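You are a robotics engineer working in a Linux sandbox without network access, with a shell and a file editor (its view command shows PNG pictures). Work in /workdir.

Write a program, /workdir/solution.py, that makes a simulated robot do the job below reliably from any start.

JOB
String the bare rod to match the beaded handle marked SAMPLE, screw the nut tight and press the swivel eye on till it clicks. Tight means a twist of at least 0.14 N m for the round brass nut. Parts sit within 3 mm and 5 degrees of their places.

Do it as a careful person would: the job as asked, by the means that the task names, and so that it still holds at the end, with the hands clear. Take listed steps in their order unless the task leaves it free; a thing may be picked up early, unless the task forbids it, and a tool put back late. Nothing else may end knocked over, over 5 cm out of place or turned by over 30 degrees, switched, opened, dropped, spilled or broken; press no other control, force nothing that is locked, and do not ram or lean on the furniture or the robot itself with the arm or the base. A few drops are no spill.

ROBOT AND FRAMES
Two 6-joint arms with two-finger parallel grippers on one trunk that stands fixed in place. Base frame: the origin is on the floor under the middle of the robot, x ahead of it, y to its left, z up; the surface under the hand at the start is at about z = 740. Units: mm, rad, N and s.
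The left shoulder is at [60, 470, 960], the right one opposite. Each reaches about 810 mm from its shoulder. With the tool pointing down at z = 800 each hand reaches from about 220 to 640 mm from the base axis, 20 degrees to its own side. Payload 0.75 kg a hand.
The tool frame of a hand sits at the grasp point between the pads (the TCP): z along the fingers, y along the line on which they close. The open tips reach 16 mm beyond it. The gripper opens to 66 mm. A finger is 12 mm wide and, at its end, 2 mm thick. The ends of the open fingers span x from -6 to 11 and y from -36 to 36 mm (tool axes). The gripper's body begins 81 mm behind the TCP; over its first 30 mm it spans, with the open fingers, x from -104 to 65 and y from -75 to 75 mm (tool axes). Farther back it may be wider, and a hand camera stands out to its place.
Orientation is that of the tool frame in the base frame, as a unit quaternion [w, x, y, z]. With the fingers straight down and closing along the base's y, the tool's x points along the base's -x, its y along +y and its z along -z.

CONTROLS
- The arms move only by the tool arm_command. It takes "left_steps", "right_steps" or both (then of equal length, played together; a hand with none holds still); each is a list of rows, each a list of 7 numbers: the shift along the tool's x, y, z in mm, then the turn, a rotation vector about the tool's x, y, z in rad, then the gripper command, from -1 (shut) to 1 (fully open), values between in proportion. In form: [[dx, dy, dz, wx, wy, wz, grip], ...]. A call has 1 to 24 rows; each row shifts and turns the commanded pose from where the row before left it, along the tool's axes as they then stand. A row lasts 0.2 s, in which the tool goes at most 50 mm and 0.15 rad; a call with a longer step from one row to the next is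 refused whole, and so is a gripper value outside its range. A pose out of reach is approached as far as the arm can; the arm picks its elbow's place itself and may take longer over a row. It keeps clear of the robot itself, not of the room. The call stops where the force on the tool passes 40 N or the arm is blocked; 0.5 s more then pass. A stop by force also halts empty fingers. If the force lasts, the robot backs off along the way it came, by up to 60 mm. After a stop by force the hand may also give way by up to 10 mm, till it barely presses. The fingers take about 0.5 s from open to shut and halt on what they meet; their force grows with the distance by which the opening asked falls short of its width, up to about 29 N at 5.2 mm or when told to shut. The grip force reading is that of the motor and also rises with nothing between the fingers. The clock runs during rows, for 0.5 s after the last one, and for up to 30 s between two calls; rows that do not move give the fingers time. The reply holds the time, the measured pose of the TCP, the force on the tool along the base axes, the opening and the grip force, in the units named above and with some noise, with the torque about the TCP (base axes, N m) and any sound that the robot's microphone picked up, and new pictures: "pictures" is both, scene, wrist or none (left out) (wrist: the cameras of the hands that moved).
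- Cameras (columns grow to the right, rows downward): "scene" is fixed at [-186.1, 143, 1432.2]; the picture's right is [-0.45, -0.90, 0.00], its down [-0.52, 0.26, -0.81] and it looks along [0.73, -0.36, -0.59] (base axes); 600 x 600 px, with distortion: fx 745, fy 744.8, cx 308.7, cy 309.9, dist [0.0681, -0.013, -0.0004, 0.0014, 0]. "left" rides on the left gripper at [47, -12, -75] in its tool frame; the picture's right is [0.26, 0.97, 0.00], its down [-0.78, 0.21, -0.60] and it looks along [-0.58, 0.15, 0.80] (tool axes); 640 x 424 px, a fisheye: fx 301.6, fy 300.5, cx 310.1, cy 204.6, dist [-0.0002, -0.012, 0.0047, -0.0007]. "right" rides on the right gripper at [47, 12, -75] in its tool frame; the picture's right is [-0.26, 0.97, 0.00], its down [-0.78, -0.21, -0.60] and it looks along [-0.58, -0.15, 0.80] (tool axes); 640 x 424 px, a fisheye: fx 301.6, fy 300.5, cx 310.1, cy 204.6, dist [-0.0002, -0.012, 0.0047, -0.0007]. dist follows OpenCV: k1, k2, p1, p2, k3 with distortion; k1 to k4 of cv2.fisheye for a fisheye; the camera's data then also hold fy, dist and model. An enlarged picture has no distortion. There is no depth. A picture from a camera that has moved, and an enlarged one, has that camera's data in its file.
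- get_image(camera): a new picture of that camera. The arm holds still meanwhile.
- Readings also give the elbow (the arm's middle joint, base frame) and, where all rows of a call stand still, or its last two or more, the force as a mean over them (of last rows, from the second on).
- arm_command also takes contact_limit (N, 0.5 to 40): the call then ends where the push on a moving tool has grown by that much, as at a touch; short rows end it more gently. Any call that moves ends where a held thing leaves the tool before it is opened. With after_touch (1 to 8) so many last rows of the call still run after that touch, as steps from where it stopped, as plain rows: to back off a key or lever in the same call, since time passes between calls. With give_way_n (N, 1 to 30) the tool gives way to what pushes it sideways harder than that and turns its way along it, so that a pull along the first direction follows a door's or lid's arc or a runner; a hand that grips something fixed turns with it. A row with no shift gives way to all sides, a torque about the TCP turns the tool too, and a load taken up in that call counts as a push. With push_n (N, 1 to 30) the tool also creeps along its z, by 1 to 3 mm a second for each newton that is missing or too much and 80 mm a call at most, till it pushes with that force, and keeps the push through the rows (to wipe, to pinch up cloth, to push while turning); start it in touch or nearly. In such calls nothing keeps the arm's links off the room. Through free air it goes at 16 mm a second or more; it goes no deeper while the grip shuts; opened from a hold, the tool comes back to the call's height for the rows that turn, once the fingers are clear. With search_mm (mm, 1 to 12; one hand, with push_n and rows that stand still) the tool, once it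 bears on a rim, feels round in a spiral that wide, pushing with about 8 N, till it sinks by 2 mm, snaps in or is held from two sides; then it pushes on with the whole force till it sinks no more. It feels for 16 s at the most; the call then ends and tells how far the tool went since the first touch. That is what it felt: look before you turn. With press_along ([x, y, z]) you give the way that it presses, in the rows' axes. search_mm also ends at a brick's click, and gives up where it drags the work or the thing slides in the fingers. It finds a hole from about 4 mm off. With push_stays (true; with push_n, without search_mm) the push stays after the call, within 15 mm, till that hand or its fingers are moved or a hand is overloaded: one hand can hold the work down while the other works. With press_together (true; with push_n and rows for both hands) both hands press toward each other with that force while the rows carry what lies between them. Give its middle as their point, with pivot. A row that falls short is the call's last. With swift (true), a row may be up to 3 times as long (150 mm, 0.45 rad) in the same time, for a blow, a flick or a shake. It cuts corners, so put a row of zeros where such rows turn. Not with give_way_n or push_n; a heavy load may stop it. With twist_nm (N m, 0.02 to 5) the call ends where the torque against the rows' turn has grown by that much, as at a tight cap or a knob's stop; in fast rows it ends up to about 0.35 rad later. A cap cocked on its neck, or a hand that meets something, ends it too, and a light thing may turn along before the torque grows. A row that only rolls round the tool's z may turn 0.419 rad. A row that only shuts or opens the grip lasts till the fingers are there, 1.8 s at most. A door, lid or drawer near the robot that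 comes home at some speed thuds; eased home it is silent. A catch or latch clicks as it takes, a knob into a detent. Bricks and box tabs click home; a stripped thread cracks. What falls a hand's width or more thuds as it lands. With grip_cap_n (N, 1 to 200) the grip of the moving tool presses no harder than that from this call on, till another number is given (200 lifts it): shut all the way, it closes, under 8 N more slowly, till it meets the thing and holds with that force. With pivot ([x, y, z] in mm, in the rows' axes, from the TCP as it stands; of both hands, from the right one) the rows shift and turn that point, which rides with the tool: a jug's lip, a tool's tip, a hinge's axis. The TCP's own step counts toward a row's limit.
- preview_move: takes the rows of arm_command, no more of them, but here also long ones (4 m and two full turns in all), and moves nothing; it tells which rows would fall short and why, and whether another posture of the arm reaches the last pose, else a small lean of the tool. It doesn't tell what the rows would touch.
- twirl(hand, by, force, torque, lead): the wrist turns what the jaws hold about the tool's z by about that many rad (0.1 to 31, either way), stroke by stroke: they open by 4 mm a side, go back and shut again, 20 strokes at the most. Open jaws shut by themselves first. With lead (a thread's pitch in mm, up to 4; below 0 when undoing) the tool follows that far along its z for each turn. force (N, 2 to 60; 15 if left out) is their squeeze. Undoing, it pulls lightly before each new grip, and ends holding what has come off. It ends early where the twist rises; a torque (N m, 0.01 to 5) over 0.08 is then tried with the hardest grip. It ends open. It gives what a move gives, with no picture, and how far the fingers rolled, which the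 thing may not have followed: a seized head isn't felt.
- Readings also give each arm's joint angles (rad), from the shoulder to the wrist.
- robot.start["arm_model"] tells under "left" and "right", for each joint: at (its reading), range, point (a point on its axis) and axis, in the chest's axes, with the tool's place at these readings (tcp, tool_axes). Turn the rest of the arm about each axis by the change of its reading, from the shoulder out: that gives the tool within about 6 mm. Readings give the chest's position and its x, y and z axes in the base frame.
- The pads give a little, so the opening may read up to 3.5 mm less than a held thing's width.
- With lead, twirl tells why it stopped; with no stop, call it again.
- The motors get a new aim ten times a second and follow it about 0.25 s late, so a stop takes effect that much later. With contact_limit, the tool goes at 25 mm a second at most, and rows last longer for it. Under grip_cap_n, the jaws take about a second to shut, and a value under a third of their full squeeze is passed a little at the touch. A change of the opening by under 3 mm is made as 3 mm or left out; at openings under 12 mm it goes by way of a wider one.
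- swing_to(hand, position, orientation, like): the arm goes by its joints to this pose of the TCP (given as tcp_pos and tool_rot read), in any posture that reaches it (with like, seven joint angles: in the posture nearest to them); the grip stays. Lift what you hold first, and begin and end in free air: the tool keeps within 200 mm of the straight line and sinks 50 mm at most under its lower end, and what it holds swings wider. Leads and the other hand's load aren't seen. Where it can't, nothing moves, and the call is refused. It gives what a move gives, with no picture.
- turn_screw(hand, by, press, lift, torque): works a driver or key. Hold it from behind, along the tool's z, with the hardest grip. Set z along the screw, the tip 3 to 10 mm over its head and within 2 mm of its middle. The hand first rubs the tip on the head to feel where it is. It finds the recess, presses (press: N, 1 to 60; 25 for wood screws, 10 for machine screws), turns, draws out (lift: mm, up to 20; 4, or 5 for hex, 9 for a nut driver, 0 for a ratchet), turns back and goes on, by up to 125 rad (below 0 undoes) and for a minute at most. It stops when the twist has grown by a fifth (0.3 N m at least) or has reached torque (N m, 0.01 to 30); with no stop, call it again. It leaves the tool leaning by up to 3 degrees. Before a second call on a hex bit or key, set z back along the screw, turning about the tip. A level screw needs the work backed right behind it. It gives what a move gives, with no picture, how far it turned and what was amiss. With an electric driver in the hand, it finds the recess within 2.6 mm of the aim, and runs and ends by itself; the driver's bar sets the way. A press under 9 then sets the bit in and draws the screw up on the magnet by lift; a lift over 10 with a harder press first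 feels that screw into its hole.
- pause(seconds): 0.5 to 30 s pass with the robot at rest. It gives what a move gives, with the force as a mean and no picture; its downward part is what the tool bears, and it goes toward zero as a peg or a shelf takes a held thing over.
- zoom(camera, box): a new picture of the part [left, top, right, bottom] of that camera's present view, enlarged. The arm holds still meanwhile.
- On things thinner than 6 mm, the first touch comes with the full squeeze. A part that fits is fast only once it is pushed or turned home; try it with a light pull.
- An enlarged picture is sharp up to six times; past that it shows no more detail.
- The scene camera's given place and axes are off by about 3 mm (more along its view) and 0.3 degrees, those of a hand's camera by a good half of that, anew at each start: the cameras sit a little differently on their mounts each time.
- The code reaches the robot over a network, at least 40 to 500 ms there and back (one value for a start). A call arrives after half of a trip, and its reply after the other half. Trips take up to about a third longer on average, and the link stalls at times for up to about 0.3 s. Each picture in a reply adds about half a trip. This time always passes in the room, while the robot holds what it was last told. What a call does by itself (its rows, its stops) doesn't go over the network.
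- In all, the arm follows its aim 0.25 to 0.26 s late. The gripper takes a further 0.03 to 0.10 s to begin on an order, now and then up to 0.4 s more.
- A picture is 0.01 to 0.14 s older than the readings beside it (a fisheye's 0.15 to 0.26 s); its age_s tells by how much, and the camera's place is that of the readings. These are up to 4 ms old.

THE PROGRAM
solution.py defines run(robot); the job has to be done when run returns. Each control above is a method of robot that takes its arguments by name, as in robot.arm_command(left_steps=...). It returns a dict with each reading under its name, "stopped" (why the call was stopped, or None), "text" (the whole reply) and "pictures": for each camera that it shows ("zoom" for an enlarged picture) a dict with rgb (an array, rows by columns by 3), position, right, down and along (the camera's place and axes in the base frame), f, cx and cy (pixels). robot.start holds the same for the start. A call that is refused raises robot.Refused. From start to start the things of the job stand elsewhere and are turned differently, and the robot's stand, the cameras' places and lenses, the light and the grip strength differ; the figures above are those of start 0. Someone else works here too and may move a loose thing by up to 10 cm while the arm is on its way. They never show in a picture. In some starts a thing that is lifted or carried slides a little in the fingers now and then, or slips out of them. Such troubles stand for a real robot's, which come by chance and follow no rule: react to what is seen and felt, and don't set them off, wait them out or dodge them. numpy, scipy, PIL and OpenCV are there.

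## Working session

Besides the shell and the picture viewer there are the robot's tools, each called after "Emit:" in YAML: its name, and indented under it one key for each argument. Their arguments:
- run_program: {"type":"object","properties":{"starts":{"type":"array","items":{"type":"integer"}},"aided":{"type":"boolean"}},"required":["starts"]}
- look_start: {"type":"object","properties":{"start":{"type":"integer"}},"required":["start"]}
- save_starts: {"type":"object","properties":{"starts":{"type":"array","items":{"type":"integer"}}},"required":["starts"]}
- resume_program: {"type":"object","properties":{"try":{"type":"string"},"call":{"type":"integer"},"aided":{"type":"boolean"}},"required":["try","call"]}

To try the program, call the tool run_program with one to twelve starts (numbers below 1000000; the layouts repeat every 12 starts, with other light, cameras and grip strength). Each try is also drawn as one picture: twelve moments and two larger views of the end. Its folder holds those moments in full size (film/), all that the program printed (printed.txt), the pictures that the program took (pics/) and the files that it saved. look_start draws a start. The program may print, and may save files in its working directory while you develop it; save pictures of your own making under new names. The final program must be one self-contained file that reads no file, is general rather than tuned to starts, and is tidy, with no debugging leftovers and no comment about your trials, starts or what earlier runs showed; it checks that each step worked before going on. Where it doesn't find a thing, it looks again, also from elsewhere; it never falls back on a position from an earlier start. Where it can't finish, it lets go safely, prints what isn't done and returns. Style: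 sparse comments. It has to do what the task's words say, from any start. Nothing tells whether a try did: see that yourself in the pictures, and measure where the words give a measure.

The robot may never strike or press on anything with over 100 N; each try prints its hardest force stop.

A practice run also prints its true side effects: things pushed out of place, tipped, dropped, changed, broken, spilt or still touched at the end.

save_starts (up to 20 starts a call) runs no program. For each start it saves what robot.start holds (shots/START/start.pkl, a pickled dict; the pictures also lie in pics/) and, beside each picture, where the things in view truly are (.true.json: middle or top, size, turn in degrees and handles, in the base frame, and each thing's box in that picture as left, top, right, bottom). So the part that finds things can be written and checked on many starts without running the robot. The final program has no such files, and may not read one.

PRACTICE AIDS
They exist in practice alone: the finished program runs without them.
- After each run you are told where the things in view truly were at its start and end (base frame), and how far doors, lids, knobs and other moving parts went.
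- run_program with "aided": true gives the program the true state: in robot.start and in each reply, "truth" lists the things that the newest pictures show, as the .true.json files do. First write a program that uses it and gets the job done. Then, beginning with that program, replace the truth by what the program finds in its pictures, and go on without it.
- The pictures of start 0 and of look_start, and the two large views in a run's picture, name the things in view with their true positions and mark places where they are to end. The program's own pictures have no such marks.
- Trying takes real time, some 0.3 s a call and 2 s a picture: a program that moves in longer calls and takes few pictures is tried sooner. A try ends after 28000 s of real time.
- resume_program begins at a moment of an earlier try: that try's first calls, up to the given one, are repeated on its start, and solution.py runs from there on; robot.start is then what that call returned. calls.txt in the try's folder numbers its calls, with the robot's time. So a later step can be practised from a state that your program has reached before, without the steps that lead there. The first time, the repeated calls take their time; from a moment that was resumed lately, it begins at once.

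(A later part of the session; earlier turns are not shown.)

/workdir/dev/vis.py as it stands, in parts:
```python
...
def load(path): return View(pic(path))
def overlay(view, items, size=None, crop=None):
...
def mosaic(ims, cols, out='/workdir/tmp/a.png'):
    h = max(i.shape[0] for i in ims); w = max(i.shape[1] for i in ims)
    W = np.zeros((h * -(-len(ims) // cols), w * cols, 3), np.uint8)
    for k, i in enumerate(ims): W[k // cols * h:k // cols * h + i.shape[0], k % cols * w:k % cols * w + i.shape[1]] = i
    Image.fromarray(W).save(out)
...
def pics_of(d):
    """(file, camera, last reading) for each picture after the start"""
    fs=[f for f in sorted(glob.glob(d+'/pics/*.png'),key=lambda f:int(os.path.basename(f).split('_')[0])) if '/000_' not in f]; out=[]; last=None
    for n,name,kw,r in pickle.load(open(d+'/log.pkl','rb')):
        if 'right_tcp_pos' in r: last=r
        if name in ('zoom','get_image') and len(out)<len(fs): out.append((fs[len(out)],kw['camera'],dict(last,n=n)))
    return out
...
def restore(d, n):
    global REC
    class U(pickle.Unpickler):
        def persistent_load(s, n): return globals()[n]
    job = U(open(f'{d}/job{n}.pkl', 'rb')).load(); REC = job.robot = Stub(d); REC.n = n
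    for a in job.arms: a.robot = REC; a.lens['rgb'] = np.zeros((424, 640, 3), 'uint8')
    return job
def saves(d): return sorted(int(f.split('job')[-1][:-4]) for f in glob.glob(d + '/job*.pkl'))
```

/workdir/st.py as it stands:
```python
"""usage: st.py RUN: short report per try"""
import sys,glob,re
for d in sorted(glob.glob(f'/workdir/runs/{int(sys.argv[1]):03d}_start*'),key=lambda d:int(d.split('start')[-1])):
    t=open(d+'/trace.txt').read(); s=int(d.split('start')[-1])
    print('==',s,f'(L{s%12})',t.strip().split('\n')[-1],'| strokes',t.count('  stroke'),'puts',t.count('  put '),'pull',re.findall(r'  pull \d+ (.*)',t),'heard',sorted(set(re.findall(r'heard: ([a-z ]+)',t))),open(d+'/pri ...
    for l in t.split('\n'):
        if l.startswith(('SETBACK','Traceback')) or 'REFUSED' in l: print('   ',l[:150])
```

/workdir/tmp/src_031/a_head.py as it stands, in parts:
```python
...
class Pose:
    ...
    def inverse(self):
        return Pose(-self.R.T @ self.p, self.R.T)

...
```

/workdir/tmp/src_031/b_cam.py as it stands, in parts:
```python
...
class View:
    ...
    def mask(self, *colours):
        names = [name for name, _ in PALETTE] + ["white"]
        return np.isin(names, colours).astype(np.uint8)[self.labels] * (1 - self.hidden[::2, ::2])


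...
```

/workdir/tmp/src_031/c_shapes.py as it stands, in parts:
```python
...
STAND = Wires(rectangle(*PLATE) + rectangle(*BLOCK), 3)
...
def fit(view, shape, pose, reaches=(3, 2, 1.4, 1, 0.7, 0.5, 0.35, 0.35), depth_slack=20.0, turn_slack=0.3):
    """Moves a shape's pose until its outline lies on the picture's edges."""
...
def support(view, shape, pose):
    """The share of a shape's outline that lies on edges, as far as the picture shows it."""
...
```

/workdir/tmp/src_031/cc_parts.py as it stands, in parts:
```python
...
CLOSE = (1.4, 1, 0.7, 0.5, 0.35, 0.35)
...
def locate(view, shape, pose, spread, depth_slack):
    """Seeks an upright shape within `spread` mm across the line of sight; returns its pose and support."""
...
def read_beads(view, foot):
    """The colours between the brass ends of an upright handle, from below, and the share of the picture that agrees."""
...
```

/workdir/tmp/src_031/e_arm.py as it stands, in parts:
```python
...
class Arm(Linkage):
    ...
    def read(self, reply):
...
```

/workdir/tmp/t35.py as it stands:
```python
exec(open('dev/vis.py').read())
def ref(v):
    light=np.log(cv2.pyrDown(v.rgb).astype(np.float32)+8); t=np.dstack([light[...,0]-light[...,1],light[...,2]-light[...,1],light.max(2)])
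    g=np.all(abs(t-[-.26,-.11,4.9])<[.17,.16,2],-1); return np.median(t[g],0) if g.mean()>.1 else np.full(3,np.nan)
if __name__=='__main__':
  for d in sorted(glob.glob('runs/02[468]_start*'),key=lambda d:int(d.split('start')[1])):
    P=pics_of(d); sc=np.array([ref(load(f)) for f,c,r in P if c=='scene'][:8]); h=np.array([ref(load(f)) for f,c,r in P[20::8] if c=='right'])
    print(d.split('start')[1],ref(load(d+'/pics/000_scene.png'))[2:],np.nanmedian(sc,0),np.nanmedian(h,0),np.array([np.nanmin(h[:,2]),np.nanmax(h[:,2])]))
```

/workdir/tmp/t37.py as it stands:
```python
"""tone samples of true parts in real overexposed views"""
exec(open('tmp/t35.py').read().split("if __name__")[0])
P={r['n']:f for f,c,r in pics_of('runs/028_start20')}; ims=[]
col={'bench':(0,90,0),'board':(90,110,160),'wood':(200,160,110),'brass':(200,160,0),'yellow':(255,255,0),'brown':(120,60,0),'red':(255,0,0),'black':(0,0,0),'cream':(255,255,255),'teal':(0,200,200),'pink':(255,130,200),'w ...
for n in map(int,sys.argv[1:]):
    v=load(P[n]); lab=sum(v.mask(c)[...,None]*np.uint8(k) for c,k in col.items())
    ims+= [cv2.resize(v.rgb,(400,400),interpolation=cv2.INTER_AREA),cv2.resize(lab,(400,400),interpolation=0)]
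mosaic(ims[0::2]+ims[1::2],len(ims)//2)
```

Emit:
run_program:
  starts: [26,30,31,32,33,34,35,36,37,40,46,47]

```text
start 26: the program ran to its end; ended at 948 s after 527 calls; force stops 0; side effects: none; picture: runs/031_start26/film.png
truly, at the start (base frame, mm): brass end cup middle [343.0, 77.0, 746.0], turned 125.0 degrees; brown bead middle [280.0, -179.0, 749.0], turned -138.0 degrees; cream spacer middle [599.0, -13.0, 752.0], turned 162.0 degrees; black bead middle [342.0, -168.0, 749.0], turned -20.0 degrees; teal spacer middle [553.0, -36.0, 750.0], turned 98.0 degrees; long red bead middle [477.0, -74.0, 755.0], turned -153.0 degrees; teal spacer middle [649.0, -118.0, 744.0], turned 97.0 degrees; black bead middle [730.0, -302.0, 749.0], turned 12.0 degrees; cream spacer middle [391.0, -213.0, 744.0], turned 14.0 degrees; brown bead middle [402.0, 155.0, 749.0], turned 11.0 degrees; brass end cup middle [456.0, -440.0, 754.0], turned 89.0 degrees; round brass nut middle [600.0, -165.0, 744.0], turned -104.0 degrees; swivel eye middle [466.0, -219.0, 749.0], turned 165.0 degrees; bare handle rod middle [465.0, -170.0, 860.0], turned -90.0 degrees; yellow bead middle [486.0, 7.0, 757.0], turned 83.0 degrees; letter e type block middle [445.0, 243.0, 764.0], turned -90.0 degrees
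truly, at the end (base frame, mm): brass end cup middle [465.0, -170.0, 801.0], turned 114.0 degrees; brown bead middle [465.0, -170.0, 816.0], turned -12.0 degrees; cream spacer middle [465.0, -170.0, 919.0], turned -140.0 degrees; black bead middle [465.0, -170.0, 842.0], turned -42.0 degrees; teal spacer middle [465.0, -170.0, 855.0], turned -87.0 degrees; long red bead middle [465.0, -170.0, 874.0], turned 178.0 degrees; teal spacer middle [465.0, -170.0, 893.0], turned 50.0 degrees; black bead middle [465.0, -171.0, 906.0], turned -44.0 degrees; cream spacer middle [465.0, -170.0, 829.0], turned -156.0 degrees; brown bead middle [465.0, -170.0, 932.0], turned 30.0 degrees; brass end cup middle [465.0, -170.0, 947.0], turned 138.0 degrees; round brass nut middle [465.0, -170.0, 957.0], turned 166.0 degrees; swivel eye middle [465.0, -170.0, 983.0], turned 58.0 degrees; blue clamp frame middle [415.0, 550.0, 756.0], turned -90.0 degrees; frame rest middle [415.0, 550.0, 747.0], turned -90.0 degrees; type holder middle [553.0, 550.0, 758.0], turned -90.0 degrees

start 30: the program ran to its end; ended at 937 s after 582 calls; force stops 0; side effects: none; picture: runs/031_start30/film.png
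truly, at the start (base frame, mm): brass end cup middle [578.0, 161.0, 754.0], turned -4.0 degrees; brown bead middle [517.0, -210.0, 757.0], turned 16.0 degrees; cream spacer middle [549.0, -139.0, 744.0], turned -34.0 degrees; black bead middle [284.0, 132.0, 749.0], turned -126.0 degrees; teal spacer middle [486.0, -375.0, 752.0], turned -96.0 degrees; long red bead middle [334.0, 42.0, 755.0], turned 11.0 degrees; teal spacer middle [499.0, 233.0, 750.0], turned -101.0 degrees; black bead middle [628.0, -290.0, 749.0], turned 110.0 degrees; cream spacer middle [589.0, -61.0, 744.0], turned 162.0 degrees; brown bead middle [482.0, -151.0, 749.0], turned 176.0 degrees; brass end cup middle [398.0, -344.0, 754.0], turned 85.0 degrees; round brass nut middle [393.0, -102.0, 744.0], turned 109.0 degrees; swivel eye middle [312.0, -18.0, 746.0], turned -152.0 degrees; bare handle rod middle [465.0, -70.0, 860.0], turned -90.0 degrees; yellow bead middle [460.0, 84.0, 757.0], turned 79.0 degrees; letter e type block middle [445.0, 343.0, 764.0], turned -90.0 degrees
truly, at the end (base frame, mm): brass end cup middle [465.0, -70.0, 801.0], turned -150.0 degrees; brown bead middle [465.0, -70.0, 816.0], turned -8.0 degrees; cream spacer middle [465.0, -71.0, 829.0], turned -34.0 degrees; black bead middle [465.0, -70.0, 842.0], turned -174.0 degrees; teal spacer middle [465.0, -71.0, 855.0], turned -8.0 degrees; long red bead middle [465.0, -71.0, 874.0], turned 3.0 degrees; teal spacer middle [465.0, -71.0, 893.0], turned 15.0 degrees; black bead middle [465.0, -70.0, 906.0], turned 141.0 degrees; cream spacer middle [465.0, -70.0, 919.0], turned 169.0 degrees; brown bead middle [465.0, -71.0, 932.0], turned 161.0 degrees; brass end cup middle [465.0, -71.0, 947.0],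 turned -26.0 degrees; round brass nut middle [465.0, -70.0, 957.0], turned 34.0 degrees; swivel eye middle [465.0, -70.0, 983.0], turned -172.0 degrees; blue clamp frame middle [415.0, 650.0, 756.0], turned -90.0 degrees; frame rest middle [415.0, 650.0, 747.0], turned -90.0 degrees; letter a type block middle [445.0, 447.0, 764.0], turned -90.0 degrees

start 31: the program ran to its end; ended at 876 s after 479 calls; force stops 0; side effects: none; picture: runs/031_start31/film.png
truly, at the start (base frame, mm): brass end cup middle [379.0, 47.0, 746.0], turned -176.0 degrees; brown bead middle [526.0, -205.0, 749.0], turned 107.0 degrees; cream spacer middle [614.0, -424.0, 744.0], turned 14.0 degrees; black bead middle [573.0, -173.0, 753.0], turned 59.0 degrees; teal spacer middle [424.0, -370.0, 744.0], turned 9.0 degrees; long red bead middle [550.0, -345.0, 755.0], turned 116.0 degrees; teal spacer middle [606.0, -244.0, 744.0], turned -177.0 degrees; black bead middle [544.0, -280.0, 749.0], turned 106.0 degrees; cream spacer middle [357.0, -276.0, 744.0], turned -104.0 degrees; brown bead middle [644.0, -113.0, 749.0], turned -6.0 degrees; brass end cup middle [409.0, -583.0, 754.0], turned 93.0 degrees; round brass nut middle [482.0, -366.0, 744.0], turned 152.0 degrees; swivel eye middle [548.0, 76.0, 746.0], turned 158.0 degrees; bare handle rod middle [465.0, -270.0, 860.0], turned -90.0 degrees; finished sample handle middle [650.0, -355.0, 875.0], turned -90.0 degrees; letter e type block middle [445.0, 143.0, 764.0], turned -90.0 degrees
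truly, at the end (base frame, mm): brass end cup middle [465.0, -270.0, 801.0], turned 163.0 degrees; brown bead middle [465.0, -270.0, 816.0], turned 104.0 degrees; cream spacer middle [465.0, -270.0, 919.0], turned 86.0 degrees; black bead middle [465.0, -270.0, 906.0], turned 38.0 degrees; teal spacer middle [465.0, -270.0, 855.0], turned 92.0 degrees; long red bead middle [465.0, -270.0, 874.0], turned -158.0 degrees; teal spacer middle [465.0, -270.0, 893.0], turned 130.0 degrees; black bead middle [465.0, -270.0, 842.0], turned 65.0 degrees; cream spacer middle [465.0, -270.0, 829.0], turned -115.0 degrees; brown bead middle [465.0, -270.0, 932.0], turned 33.0 degrees; brass end cup middle [465.0, -270.0, 947.0], turned 118.0 degrees; round brass nut middle [465.0, -270.0, 957.0], turned 152.0 degrees; swivel eye middle [465.0, -270.0, 983.0], turned 177.0 degrees; pink spacer middle [466.0, -520.0, 752.0], turned 93.0 degrees; blue clamp frame middle [415.0, 450.0, 756.0], turned -90.0 degrees; bead board middle [466.0, -520.0, 744.0], turned -87.0 degrees

start 32: the program ran to its end; ended at 1721 s after 826 calls; force stops 0; side effects: none; picture: runs/031_start32/film.png
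truly, at the start (base frame, mm): brass end cup middle [554.0, 157.0, 746.0], turned -76.0 degrees; brown bead middle [588.0, -386.0, 757.0], turned -138.0 degrees; cream spacer middle [552.0, 20.0, 752.0], turned 73.0 degrees; black bead middle [635.0, -200.0, 752.0], turned 99.0 degrees; teal spacer middle [645.0, -428.0, 744.0], turned -48.0 degrees; long red bead middle [316.0, -427.0, 755.0], turned 9.0 degrees; teal spacer middle [609.0, -56.0, 744.0], turned -91.0 degrees; black bead middle [364.0, -327.0, 749.0], turned -90.0 degrees; cream spacer middle [720.0, -323.0, 744.0], turned 131.0 degrees; brown bead middle [483.0, -54.0, 757.0], turned 125.0 degrees; brass end cup middle [455.0, -425.0, 754.0], turned 90.0 degrees; round brass nut middle [601.0, -282.0, 752.0], turned 107.0 degrees; swivel eye middle [475.0, -220.0, 750.0], turned -29.0 degrees; bare handle rod middle [465.0, -170.0, 860.0], turned -90.0 degrees; yellow bead middle [410.0, -68.0, 757.0], turned 75.0 degrees; finished sample handle middle [650.0, -255.0, 875.0], turned -90.0 degrees
truly, at the end (base frame, mm): brass end cup middle [465.0, -170.0, 801.0], turned -179.0 degrees; brown bead middle [464.0, -171.0, 816.0], turned -117.0 degrees; cream spacer middle [465.0, -171.0, 829.0], turned 27.0 degrees; black bead middle [465.0, -172.0, 906.0], turned -34.0 degrees; teal spacer middle [465.0, -171.0, 855.0], turned -30.0 degrees; long red bead middle [465.0, -171.0, 874.0], turned -169.0 degrees; teal spacer middle [465.0, -172.0, 893.0], turned -168.0 degrees; black bead middle [465.0, -171.0, 842.0], turned -174.0 degrees; cream spacer middle [465.0, -172.0, 919.0], turned 165.0 degrees; brown bead middle [465.0, -172.0, 932.0], turned 123.0 degrees; brass end cup middle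 [465.0, -172.0, 947.0], turned 120.0 degrees; round brass nut middle [465.0, -171.0, 957.0], turned 58.0 degrees; swivel eye middle [465.0, -172.0, 983.0], turned -171.0 degrees; blue clamp frame middle [415.0, 550.0, 756.0], turned -90.0 degrees; frame rest middle [415.0, 550.0, 747.0], turned -90.0 degrees; type holder middle [553.0, 550.0, 758.0], turned -90.0 degrees

start 33: the program ran to its end; ended at 1042 s after 514 calls; force stops 0; side effects: none; picture: runs/031_start33/film.png
truly, at the start (base frame, mm): brass end cup middle [596.0, 126.0, 746.0], turned 145.0 degrees; brown bead middle [318.0, -259.0, 749.0], turned -100.0 degrees; cream spacer middle [510.0, -231.0, 749.0], turned -89.0 degrees; black bead middle [364.0, -233.0, 749.0], turned -98.0 degrees; teal spacer middle [574.0, -566.0, 744.0], turned -107.0 degrees; long red bead middle [540.0, -10.0, 763.0], turned -174.0 degrees; teal spacer middle [341.0, 81.0, 744.0], turned -129.0 degrees; black bead middle [616.0, -504.0, 753.0], turned -116.0 degrees; cream spacer middle [342.0, -171.0, 744.0], turned -20.0 degrees; brown bead middle [691.0, -173.0, 749.0], turned -82.0 degrees; brass end cup middle [461.0, -474.0, 754.0], turned 91.0 degrees; round brass nut middle [319.0, -420.0, 744.0], turned 136.0 degrees; swivel eye middle [601.0, -176.0, 746.0], turned -2.0 degrees; letter e type block middle [445.0, 193.0, 764.0], turned -90.0 degrees; bare handle rod middle [465.0, -220.0, 860.0], turned -90.0 degrees; yellow bead middle [462.0, -76.0, 757.0], turned 89.0 degrees
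truly, at the end (base frame, mm): brass end cup middle [465.0, -220.0, 801.0], turned 93.0 degrees; brown bead middle [465.0, -220.0, 816.0], turned -152.0 degrees; cream spacer middle [465.0, -219.0, 919.0], turned -75.0 degrees; black bead middle [465.0, -220.0, 842.0], turned -28.0 degrees; teal spacer middle [465.0, -220.0, 855.0], turned -81.0 degrees; long red bead middle [465.0, -220.0, 874.0], turned 128.0 degrees; teal spacer middle [465.0, -220.0, 893.0], turned -125.0 degrees; black bead middle [465.0, -220.0, 906.0], turned -109.0 degrees; cream spacer middle [465.0, -220.0, 829.0], turned -25.0 degrees; brown bead middle [465.0, -219.0, 932.0], turned -129.0 degrees; brass end cup middle [465.0, -219.0, 947.0], turned 128.0 degrees; round brass nut middle [465.0, -220.0, 957.0], turned -147.0 degrees; swivel eye middle [465.0, -220.0, 983.0], turned 40.0 degrees; blue clamp frame middle [415.0, 500.0, 756.0], turned -90.0 degrees; frame rest middle [415.0, 500.0, 747.0], turned -90.0 degrees; type holder middle [552.0, 500.0, 758.0], turned -90.0 degrees

start 34: the program ran to its end; ended at 967 s after 558 calls; force stops 0; side effects: none; picture: runs/031_start34/film.png
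truly, at the start (base frame, mm): brass end cup middle [254.0, -28.0, 746.0], turned 43.0 degrees; brown bead middle [718.0, -404.0, 749.0], turned 34.0 degrees; cream spacer middle [358.0, -109.0, 744.0], turned -9.0 degrees; black bead middle [420.0, 173.0, 749.0], turned 163.0 degrees; teal spacer middle [399.0, -509.0, 744.0], turned 104.0 degrees; long red bead middle [547.0, -133.0, 755.0], turned 91.0 degrees; teal spacer middle [361.0, -191.0, 744.0], turned 179.0 degrees; black bead middle [595.0, -263.0, 749.0], turned 139.0 degrees; cream spacer middle [427.0, -243.0, 752.0], turned 26.0 degrees; brown bead middle [358.0, 94.0, 749.0], turned 152.0 degrees; brass end cup middle [349.0, -361.0, 754.0], turned 86.0 degrees; round brass nut middle [375.0, -37.0, 744.0], turned -125.0 degrees; swivel eye middle [650.0, -91.0, 746.0], turned 175.0 degrees; bare handle rod middle [465.0, -170.0, 860.0], turned -90.0 degrees; letter e type block middle [445.0, 243.0, 764.0], turned -90.0 degrees; yellow bead middle [455.0, -35.0, 757.0], turned 90.0 degrees
truly, at the end (base frame, mm): brass end cup middle [465.0, -170.0, 801.0], turned -115.0 degrees; brown bead middle [465.0, -170.0, 932.0], turned 89.0 degrees; cream spacer middle [465.0, -170.0, 919.0], turned -46.0 degrees; black bead middle [465.0, -170.0, 842.0], turned 92.0 degrees; teal spacer middle [465.0, -170.0, 855.0], turned 56.0 degrees; long red bead middle [465.0, -170.0, 874.0], turned 70.0 degrees; teal spacer middle [466.0, -170.0, 893.0], turned 144.0 degrees; black bead middle [465.0, -171.0, 906.0], turned 98.0 degrees; cream spacer middle [465.0, -170.0, 829.0], turned 45.0 degrees; brown bead middle [465.0, -171.0, 816.0], turned 103.0 degrees; brass end cup middle [465.0, -170.0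, 947.0], turned 4.0 degrees; round brass nut middle [465.0, -170.0, 957.0], turned -169.0 degrees; swivel eye middle [465.0, -170.0, 983.0], turned 76.0 degrees; blue clamp frame middle [415.0, 550.0, 756.0], turned -90.0 degrees; frame rest middle [415.0, 550.0, 747.0], turned -90.0 degrees; type holder middle [553.0, 550.0, 758.0], turned -90.0 degrees

start 35: the program ran to its end; ended at 928 s after 501 calls; force stops 0; side effects: none; picture: runs/031_start35/film.png
truly, at the start (base frame, mm): brass end cup middle [357.0, 85.0, 746.0], turned -94.0 degrees; brown bead middle [278.0, -401.0, 749.0], turned -117.0 degrees; cream spacer middle [541.0, -269.0, 744.0], turned -62.0 degrees; black bead middle [482.0, -322.0, 753.0], turned -70.0 degrees; teal spacer middle [598.0, -266.0, 744.0], turned 35.0 degrees; long red bead middle [502.0, -130.0, 763.0], turned 69.0 degrees; teal spacer middle [364.0, 20.0, 752.0], turned -152.0 degrees; black bead middle [553.0, -345.0, 749.0], turned 144.0 degrees; cream spacer middle [555.0, -625.0, 744.0], turned 142.0 degrees; brown bead middle [657.0, -172.0, 749.0], turned -156.0 degrees; brass end cup middle [475.0, -546.0, 754.0], turned 87.0 degrees; round brass nut middle [534.0, -217.0, 744.0], turned -60.0 degrees; swivel eye middle [653.0, -229.0, 746.0], turned 98.0 degrees; letter e type block middle [445.0, 143.0, 764.0], turned -90.0 degrees; bead board middle [430.0, -62.0, 744.0], turned -91.0 degrees; yellow bead middle [369.0, -121.0, 757.0], turned 89.0 degrees
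truly, at the end (base frame, mm): brass end cup middle [465.0, -270.0, 801.0], turned -159.0 degrees; brown bead middle [465.0, -270.0, 932.0], turned -40.0 degrees; cream spacer middle [465.0, -270.0, 919.0], turned 40.0 degrees; black bead middle [465.0, -270.0, 906.0], turned 5.0 degrees; teal spacer middle [465.0, -270.0, 855.0], turned -34.0 degrees; long red bead middle [465.0, -270.0, 874.0], turned 59.0 degrees; teal spacer middle [465.0, -270.0, 893.0], turned 169.0 degrees; black bead middle [465.0, -270.0, 842.0], turned 131.0 degrees; cream spacer middle [465.0, -270.0, 829.0], turned 178.0 degrees; brown bead middle [465.0, -270.0, 816.0], turned -80.0 degrees; brass end cup middle [465.0, -270.0, 947.0], turned 119.0 degrees; round brass nut middle [465.0, -270.0, 957.0], turned 100.0 degrees; swivel eye middle [465.0, -270.0, 983.0], turned 168.0 degrees; blue clamp frame middle [415.0, 450.0, 756.0], turned -90.0 degrees; frame rest middle [415.0, 450.0, 747.0], turned -90.0 degrees; type board middle [505.0, 705.0, 744.0], turned -90.0 degrees

start 36: the program ran to its end; ended at 1022 s after 577 calls; force stops 0; side effects: none; picture: runs/031_start36/film.png
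truly, at the start (base frame, mm): brass end cup middle [644.0, -267.0, 746.0], turned -97.0 degrees; brown bead middle [392.0, -328.0, 749.0], turned 155.0 degrees; cream spacer middle [551.0, -338.0, 744.0], turned 40.0 degrees; black bead middle [630.0, -212.0, 749.0], turned 133.0 degrees; teal spacer middle [294.0, -385.0, 744.0], turned -106.0 degrees; long red bead middle [591.0, -464.0, 763.0], turned -78.0 degrees; teal spacer middle [259.0, -187.0, 744.0], turned -104.0 degrees; black bead middle [536.0, -635.0, 749.0], turned -150.0 degrees; cream spacer middle [516.0, -129.0, 752.0], turned -31.0 degrees; brown bead middle [444.0, -400.0, 757.0], turned -37.0 degrees; brass end cup middle [455.0, -525.0, 754.0], turned 90.0 degrees; round brass nut middle [574.0, -259.0, 744.0], turned -22.0 degrees; swivel eye middle [573.0, 78.0, 746.0], turned 134.0 degrees; letter e type block middle [445.0, 143.0, 764.0], turned -90.0 degrees; yellow bead middle [469.0, -132.0, 757.0], turned 88.0 degrees; letter m type block middle [445.0, 195.0, 764.0], turned -90.0 degrees
truly, at the end (base frame, mm): brass end cup middle [466.0, -270.0, 801.0], turned -138.0 degrees; brown bead middle [465.0, -270.0, 816.0], turned 165.0 degrees; cream spacer middle [465.0, -270.0, 919.0], turned 35.0 degrees; black bead middle [465.0, -270.0, 906.0], turned 120.0 degrees; teal spacer middle [465.0, -270.0, 855.0], turned -44.0 degrees; long red bead middle [465.0, -270.0, 874.0], turned -54.0 degrees; teal spacer middle [465.0, -270.0, 893.0], turned -111.0 degrees; black bead middle [466.0, -270.0, 842.0], turned -111.0 degrees; cream spacer middle [465.0, -270.0, 829.0], turned -22.0 degrees; brown bead middle [465.0, -270.0, 932.0], turned -23.0 degrees; brass end cup middle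 [465.0, -271.0, 947.0], turned 120.0 degrees; round brass nut middle [465.0, -270.0, 957.0], turned -154.0 degrees; swivel eye middle [465.0, -270.0, 983.0], turned 168.0 degrees; blue clamp frame middle [415.0, 450.0, 756.0], turned -90.0 degrees; frame rest middle [415.0, 450.0, 747.0], turned -90.0 degrees; type board middle [505.0, 705.0, 744.0], turned -90.0 degrees

start 37: the program ran to its end; ended at 927 s after 554 calls; force stops 0; side effects: none; picture: runs/031_start37/film.png
truly, at the start (base frame, mm): brass end cup middle [283.0, 138.0, 746.0], turned 96.0 degrees; brown bead middle [533.0, -166.0, 749.0], turned 23.0 degrees; cream spacer middle [303.0, 80.0, 744.0], turned -96.0 degrees; black bead middle [559.0, -70.0, 749.0], turned -55.0 degrees; teal spacer middle [439.0, -155.0, 744.0], turned -41.0 degrees; long red bead middle [584.0, 72.0, 763.0], turned 175.0 degrees; teal spacer middle [517.0, 134.0, 752.0], turned 145.0 degrees; black bead middle [370.0, -233.0, 757.0], turned 0.0 degrees; cream spacer middle [357.0, 81.0, 744.0], turned -58.0 degrees; brown bead middle [365.0, -100.0, 749.0], turned -101.0 degrees; brass end cup middle [395.0, -352.0, 754.0], turned 91.0 degrees; round brass nut middle [498.0, -418.0, 744.0], turned -89.0 degrees; swivel eye middle [408.0, -12.0, 746.0], turned 95.0 degrees; letter e type block middle [445.0, 343.0, 764.0], turned -90.0 degrees; yellow bead middle [483.0, 91.0, 757.0], turned 71.0 degrees; letter d type block middle [505.0, 343.0, 764.0], turned -90.0 degrees
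truly, at the end (base frame, mm): brass end cup middle [465.0, -70.0, 801.0], turned 36.0 degrees; brown bead middle [465.0, -70.0, 949.0], turned 15.0 degrees; cream spacer middle [465.0, -70.0, 847.0], turned -106.0 degrees; black bead middle [465.0, -70.0, 923.0], turned -27.0 degrees; teal spacer middle [465.0, -70.0, 872.0], turned -117.0 degrees; long red bead middle [465.0, -69.0, 891.0], turned 43.0 degrees; teal spacer middle [465.0, -70.0, 910.0], turned 78.0 degrees; black bead middle [466.0, -70.0, 860.0], turned -60.0 degrees; cream spacer middle [465.0, -70.0, 936.0], turned -73.0 degrees; brown bead middle [465.0, -70.0, 834.0], turned -37.0 degrees; brass end cup middle [465.0, -69.0, 964.0], turned 69.0 degrees; round brass nut middle [528.0, -547.0, 744.0], turned 148.0 degrees; swivel eye middle [408.0, -12.0, 746.0], turned 95.0 degrees; blue clamp frame middle [415.0, 650.0, 756.0], turned -90.0 degrees; frame rest middle [415.0, 650.0, 747.0], turned -90.0 degrees; letter a type block middle [445.0, 447.0, 764.0], turned -90.0 degrees
Not done: tighten the nut, press the eye on (the rod's tip is not seen).

start 40: the program ran to its end; ended at 1315 s after 744 calls; force stops 0; side effects: none; picture: runs/031_start40/film.png
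truly, at the start (base frame, mm): brass end cup middle [572.0, 72.0, 754.0], turned 160.0 degrees; brown bead middle [548.0, -139.0, 749.0], turned 154.0 degrees; cream spacer middle [561.0, 233.0, 750.0], turned -105.0 degrees; black bead middle [414.0, -41.0, 752.0], turned -86.0 degrees; teal spacer middle [597.0, -57.0, 744.0], turned 138.0 degrees; long red bead middle [681.0, -280.0, 755.0], turned -70.0 degrees; teal spacer middle [420.0, 269.0, 744.0], turned 158.0 degrees; black bead middle [557.0, -396.0, 749.0], turned -108.0 degrees; cream spacer middle [498.0, 8.0, 744.0], turned 87.0 degrees; brown bead middle [636.0, 131.0, 749.0], turned -96.0 degrees; brass end cup middle [455.0, -325.0, 754.0], turned 90.0 degrees; round brass nut middle [298.0, -131.0, 744.0], turned 38.0 degrees; swivel eye middle [252.0, 68.0, 746.0], turned 103.0 degrees; bare handle rod middle [465.0, -70.0, 860.0], turned -90.0 degrees; letter e type block middle [445.0, 343.0, 764.0], turned -90.0 degrees; yellow bead middle [441.0, 77.0, 757.0], turned 91.0 degrees
truly, at the end (base frame, mm): brass end cup middle [465.0, -70.0, 801.0], turned 36.0 degrees; brown bead middle [465.0, -69.0, 816.0], turned 157.0 degrees; cream spacer middle [466.0, -70.0, 829.0], turned -90.0 degrees; black bead middle [465.0, -70.0, 906.0], turned 16.0 degrees; teal spacer middle [466.0, -70.0, 855.0], turned 120.0 degrees; long red bead middle [466.0, -70.0, 874.0], turned -24.0 degrees; teal spacer middle [465.0, -70.0, 893.0], turned -105.0 degrees; black bead middle [466.0, -70.0, 842.0], turned -7.0 degrees; cream spacer middle [465.0, -70.0, 919.0], turned 20.0 degrees; brown bead middle [465.0, -70.0, 932.0], turned 95.0 degrees; brass end cup middle [465.0, -70.0, 947.0], turned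 174.0 degrees; round brass nut middle [465.0, -70.0, 957.0], turned -54.0 degrees; swivel eye middle [465.0, -70.0, 983.0], turned 166.0 degrees; blue clamp frame middle [415.0, 650.0, 756.0], turned -90.0 degrees; frame rest middle [415.0, 650.0, 747.0], turned -90.0 degrees; letter a type block middle [445.0, 447.0, 764.0], turned -90.0 degrees

start 46: the program ran to its end; ended at 1086 s after 551 calls; force stops 0; side effects: none; picture: runs/031_start46/film.png
truly, at the start (base frame, mm): brass end cup middle [254.0, -28.0, 746.0], turned 43.0 degrees; brown bead middle [718.0, -404.0, 749.0], turned 34.0 degrees; cream spacer middle [358.0, -109.0, 744.0], turned -9.0 degrees; black bead middle [420.0, 173.0, 749.0], turned 163.0 degrees; teal spacer middle [399.0, -509.0, 744.0], turned 104.0 degrees; long red bead middle [547.0, -133.0, 755.0], turned 91.0 degrees; teal spacer middle [361.0, -191.0, 744.0], turned 179.0 degrees; black bead middle [595.0, -263.0, 749.0], turned 139.0 degrees; cream spacer middle [427.0, -243.0, 752.0], turned 26.0 degrees; brown bead middle [358.0, 94.0, 749.0], turned 152.0 degrees; brass end cup middle [349.0, -361.0, 754.0], turned 86.0 degrees; round brass nut middle [375.0, -37.0, 744.0], turned -125.0 degrees; swivel eye middle [650.0, -91.0, 746.0], turned 175.0 degrees; bare handle rod middle [465.0, -170.0, 860.0], turned -90.0 degrees; letter e type block middle [445.0, 243.0, 764.0], turned -90.0 degrees; yellow bead middle [455.0, -35.0, 757.0], turned 90.0 degrees
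truly, at the end (base frame, mm): brass end cup middle [465.0, -170.0, 801.0], turned -17.0 degrees; brown bead middle [465.0, -170.0, 932.0], turned 28.0 degrees; cream spacer middle [465.0, -170.0, 829.0], turned 3.0 degrees; black bead middle [465.0, -170.0, 906.0], turned -147.0 degrees; teal spacer middle [465.0, -170.0, 855.0], turned -163.0 degrees; long red bead middle [465.0, -170.0, 874.0], turned 97.0 degrees; teal spacer middle [465.0, -170.0, 893.0], turned 142.0 degrees; black bead middle [465.0, -170.0, 842.0], turned -109.0 degrees; cream spacer middle [465.0, -170.0, 919.0], turned -121.0 degrees; brown bead middle [465.0, -170.0, 816.0], turned 97.0 degrees; brass end cup middle [465.0, -170.0, 947.0], turned -172.0 degrees; round brass nut middle [465.0, -170.0, 957.0], turned -176.0 degrees; swivel eye middle [465.0, -170.0, 983.0], turned -166.0 degrees; blue clamp frame middle [415.0, 550.0, 756.0], turned -90.0 degrees; frame rest middle [415.0, 550.0, 747.0], turned -90.0 degrees; type holder middle [553.0, 550.0, 758.0], turned -90.0 degrees

start 47: the program ran to its end; ended at 1047 s after 530 calls; force stops 0; side effects: none; picture: runs/031_start47/film.png
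truly, at the start (base frame, mm): brass end cup middle [357.0, 85.0, 746.0], turned -94.0 degrees; brown bead middle [278.0, -401.0, 749.0], turned -117.0 degrees; cream spacer middle [541.0, -269.0, 744.0], turned -62.0 degrees; black bead middle [482.0, -322.0, 753.0], turned -70.0 degrees; teal spacer middle [598.0, -266.0, 744.0], turned 35.0 degrees; long red bead middle [502.0, -130.0, 763.0], turned 69.0 degrees; teal spacer middle [364.0, 20.0, 752.0], turned -152.0 degrees; black bead middle [553.0, -345.0, 749.0], turned 144.0 degrees; cream spacer middle [555.0, -625.0, 744.0], turned 142.0 degrees; brown bead middle [657.0, -172.0, 749.0], turned -156.0 degrees; brass end cup middle [475.0, -546.0, 754.0], turned 87.0 degrees; round brass nut middle [534.0, -217.0, 744.0], turned -60.0 degrees; swivel eye middle [653.0, -229.0, 746.0], turned 98.0 degrees; yellow bead middle [369.0, -121.0, 757.0], turned 89.0 degrees; bead board middle [430.0, -62.0, 744.0], turned -91.0 degrees; letter e type block middle [445.0, 143.0, 764.0], turned -90.0 degrees
truly, at the end (base frame, mm): brass end cup middle [465.0, -270.0, 801.0], turned -111.0 degrees; brown bead middle [465.0, -270.0, 816.0], turned -29.0 degrees; cream spacer middle [465.0, -270.0, 919.0], turned 45.0 degrees; black bead middle [465.0, -270.0, 906.0], turned 10.0 degrees; teal spacer middle [465.0, -270.0, 855.0], turned -21.0 degrees; long red bead middle [465.0, -270.0, 874.0], turned 59.0 degrees; teal spacer middle [465.0, -270.0, 893.0], turned 174.0 degrees; black bead middle [465.0, -270.0, 842.0], turned -152.0 degrees; cream spacer middle [465.0, -270.0, 829.0], turned -174.0 degrees; brown bead middle [465.0, -270.0, 932.0], turned -76.0 degrees; brass end cup middle [465.0, -270.0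, 947.0], turned 126.0 degrees; round brass nut middle [465.0, -270.0, 957.0], turned -157.0 degrees; swivel eye middle [465.0, -270.0, 983.0], turned 48.0 degrees; blue clamp frame middle [415.0, 450.0, 756.0], turned -90.0 degrees; frame rest middle [415.0, 450.0, 747.0], turned -90.0 degrees; type board middle [505.0, 705.0, 744.0], turned -90.0 degrees
```

```bash
cd /workdir; python3 st.py 031 | cut -c1-150 | sed 's/real.*| //'; grep -h "handle" runs/031_start37/trace.txt | cut -c1-250; grep "handle" runs/0{28,30,31}_start*/trace.txt | sed "s/\['.*//; s/runs.//; s/.trace.txt: *handle//" | awk '{printf "%s %s %s | ", $1,$3,$NF}'; cat > tmp/t45.py <<'EOF'
exec(open('tmp/t37.py').read().split("for n in map")[0])
def handle_view(d):
    l=[l for l in open(d+'/trace.txt') if l.startswith('  handle')][-1]; n=int(l.split()[1])
    job=restore(d,saves(d)[0]); foot=job.sample; v=load({r['n']:f for f,c,r in pics_of(d)}[n])
    seen, score = locate(v, STAND, Pose(foot), 60, 25); seen = fit(v, STAND, seen, (4,3, 2, 2, *CLOSE), 20, 0.1)
    v.pose = Pose(foot) @ seen.inverse() @ v.pose
    return v,foot,support(v,STAND,Pose(foot))
if __name__=='__main__':
    ims=[];ls=[]
    for d in sys.argv[1:]:
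        v,foot,s=handle_view('runs/'+d); print(s,read_beads(v,foot))
        ims.append(overlay(v,[(STAND,Pose(foot))],640)[:,170:470]); ims.append(cv2.resize(sum(v.mask(c)[...,None]*np.uint8(k) for c,k in col.items()),(640,640),interpolation=0)[:,170:470])
    mosaic(ims,len(ims))
EOF
echo; python3 tmp/t45.py 031_start37 030_start20
```

```text
== 26 (L2) strokes 10 puts 0 pull [] heard ['snap', 'thud'] 
    SETBACK 213 the fingers did not get down to the teal spacer
    SETBACK 382 the right arm was stopped: stopped in row 4 (right hand): the held thing left the tool; the commanded pose is now the measured one
== 30 (L6) strokes 10 puts 2 pull [] heard ['snap', 'thud'] 
    SETBACK 397 the brass nut is not where it was
    SETBACK 532 the right arm was stopped: stopped in row 5 (right hand): the held thing left the tool; the commanded pose is now the measured one
== 31 (L7) strokes 10 puts 1 pull [] heard ['snap', 'thud'] 
== 32 (L8) strokes 10 puts 3 pull [] heard ['snap', 'thud'] 
    SETBACK 148 the cream spacer did not go onto the rod
    SETBACK 258 the red bead is not where it was
    SETBACK 495 the brass nut is not where it was
    SETBACK 592 the brass nut is not where it was
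    SETBACK 597 the brass nut is not where it was
    SETBACK 704 the fingers missed the brass eye
    SETBACK 709 there is no room to take the brass eye
    SETBACK 766 the brass eye did not go onto the rod
    SETBACK 782 the brass eye did not go onto the rod
== 33 (L9) strokes 10 puts 1 pull [] heard ['snap', 'thud'] 
== 34 (L10) strokes 10 puts 2 pull [] heard ['snap', 'thud'] 
    SETBACK 519 the brass eye did not go onto the rod
== 35 (L11) strokes 10 puts 0 pull [] heard ['snap'] 
== 36 (L0) strokes 10 puts 1 pull [] heard ['snap'] 
    SETBACK 300 the cream spacer is not where it was
    SETBACK 529 the right arm was stopped: stopped in row 6 (right hand): the held thing left the tool; the commanded pose is now the measured one
== 37 (L1) strokes 0 puts 6 pull [] heard ['thud'] Not done: tighten the nut, press the eye on (the rod's tip is not seen).
    SETBACK 409 the rod's tip is not seen
    SETBACK 443 the rod's tip is not seen
    SETBACK 447 the rod's tip is not seen
    SETBACK 451 the rod's tip is not seen
    SETBACK 474 the rod's tip is not seen
    SETBACK 478 the rod's tip is not seen
    SETBACK 482 the rod's tip is not seen
    SETBACK 504 the rod's tip is not seen
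    SETBACK 509 the rod's tip is not seen
    SETBACK 513 the rod's tip is not seen
    SETBACK 537 the rod's tip is not seen
    SETBACK 542 the rod's tip is not seen
    SETBACK 546 the rod's tip is not seen
== 40 (L4) strokes 10 puts 5 pull [] heard ['snap', 'thud', 'thud stopped in row '] 
    SETBACK 76 the right arm was stopped: stopped in row 5 (right hand): the held thing left the tool; the commanded pose is now the measured one
    SETBACK 206 the black bead is not where it was
    SETBACK 704 the brass eye did not go onto the rod
== 46 (L10) strokes 10 puts 2 pull [] heard ['snap', 'thud'] 
    SETBACK 478 the brass eye is not where it was
== 47 (L11) strokes 10 puts 0 pull [] heard ['snap', 'thud'] 
    SETBACK 347 the brass nut is not where it was
  handle 33 0.61 [-3.41  2.32  1.77] [ 0.   -0.06 -0.02] 0.65 ['yellow', 'brown', 'cream', 'black', 'teal', 'red', 'teal', 'black', 'cream', 'brown']
028_start12 0.78 0.83 | 028_start13 0.78 0.85 | 028_start14 0.75 0.84 | 028_start15 0.77 0.84 | 028_start16 0.76 0.86 | 028_start17 0.78 0.84 | 028_start18 0.78 0.83 | 028_start19 0.79 0.85 | 028_start20 0.67 0.81 | 028_start21 0.72 0.86 | 028_start22 0.75 0.83 | 028_start23 0.77 0.84 | 030_start14 0.77 0.84 | 030_start15 0.78 0.83 | 030_start20 0.67 0.8 | 030_start24 0.79 0.86 | 030_start25 0.78 0.83 | 030_start26 0.75 0.84 | 030_start27 0.79 0.86 | 030_start28 0.77 0.86 | 030_start29 0.78 0.81 | 030_start38 0.75 0.83 | 030_start42 0.79 0.85 | 030_start43 0.28 0.82 | 031_start26 0.75 0.84 | 031_start30 0.79 0.84 | 031_start31 0.77 0.82 | 031_start32 0.7 0.8 | 031_start33 0.76 0.83 | 031_start34 0.72 0.84 | 031_start35 0.78 0.82 | 031_start36 0.8 0.84 | 031_start37 0.61 0.65 | 031_start40 0.77 0.85 | 031_start46 0.74 0.84 | 031_start47 0.79 0.86 | 
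0.7886627261110636 (['brown', 'cream', 'black', 'teal', 'red', 'teal', 'black', 'cream', 'brown'], np.float64(0.8529810298102979))
0.698783677256424 (['brown', 'cream', 'black', 'teal', 'red', 'teal', 'black', 'cream', 'brown'], np.float64(0.7974254742547425))
```

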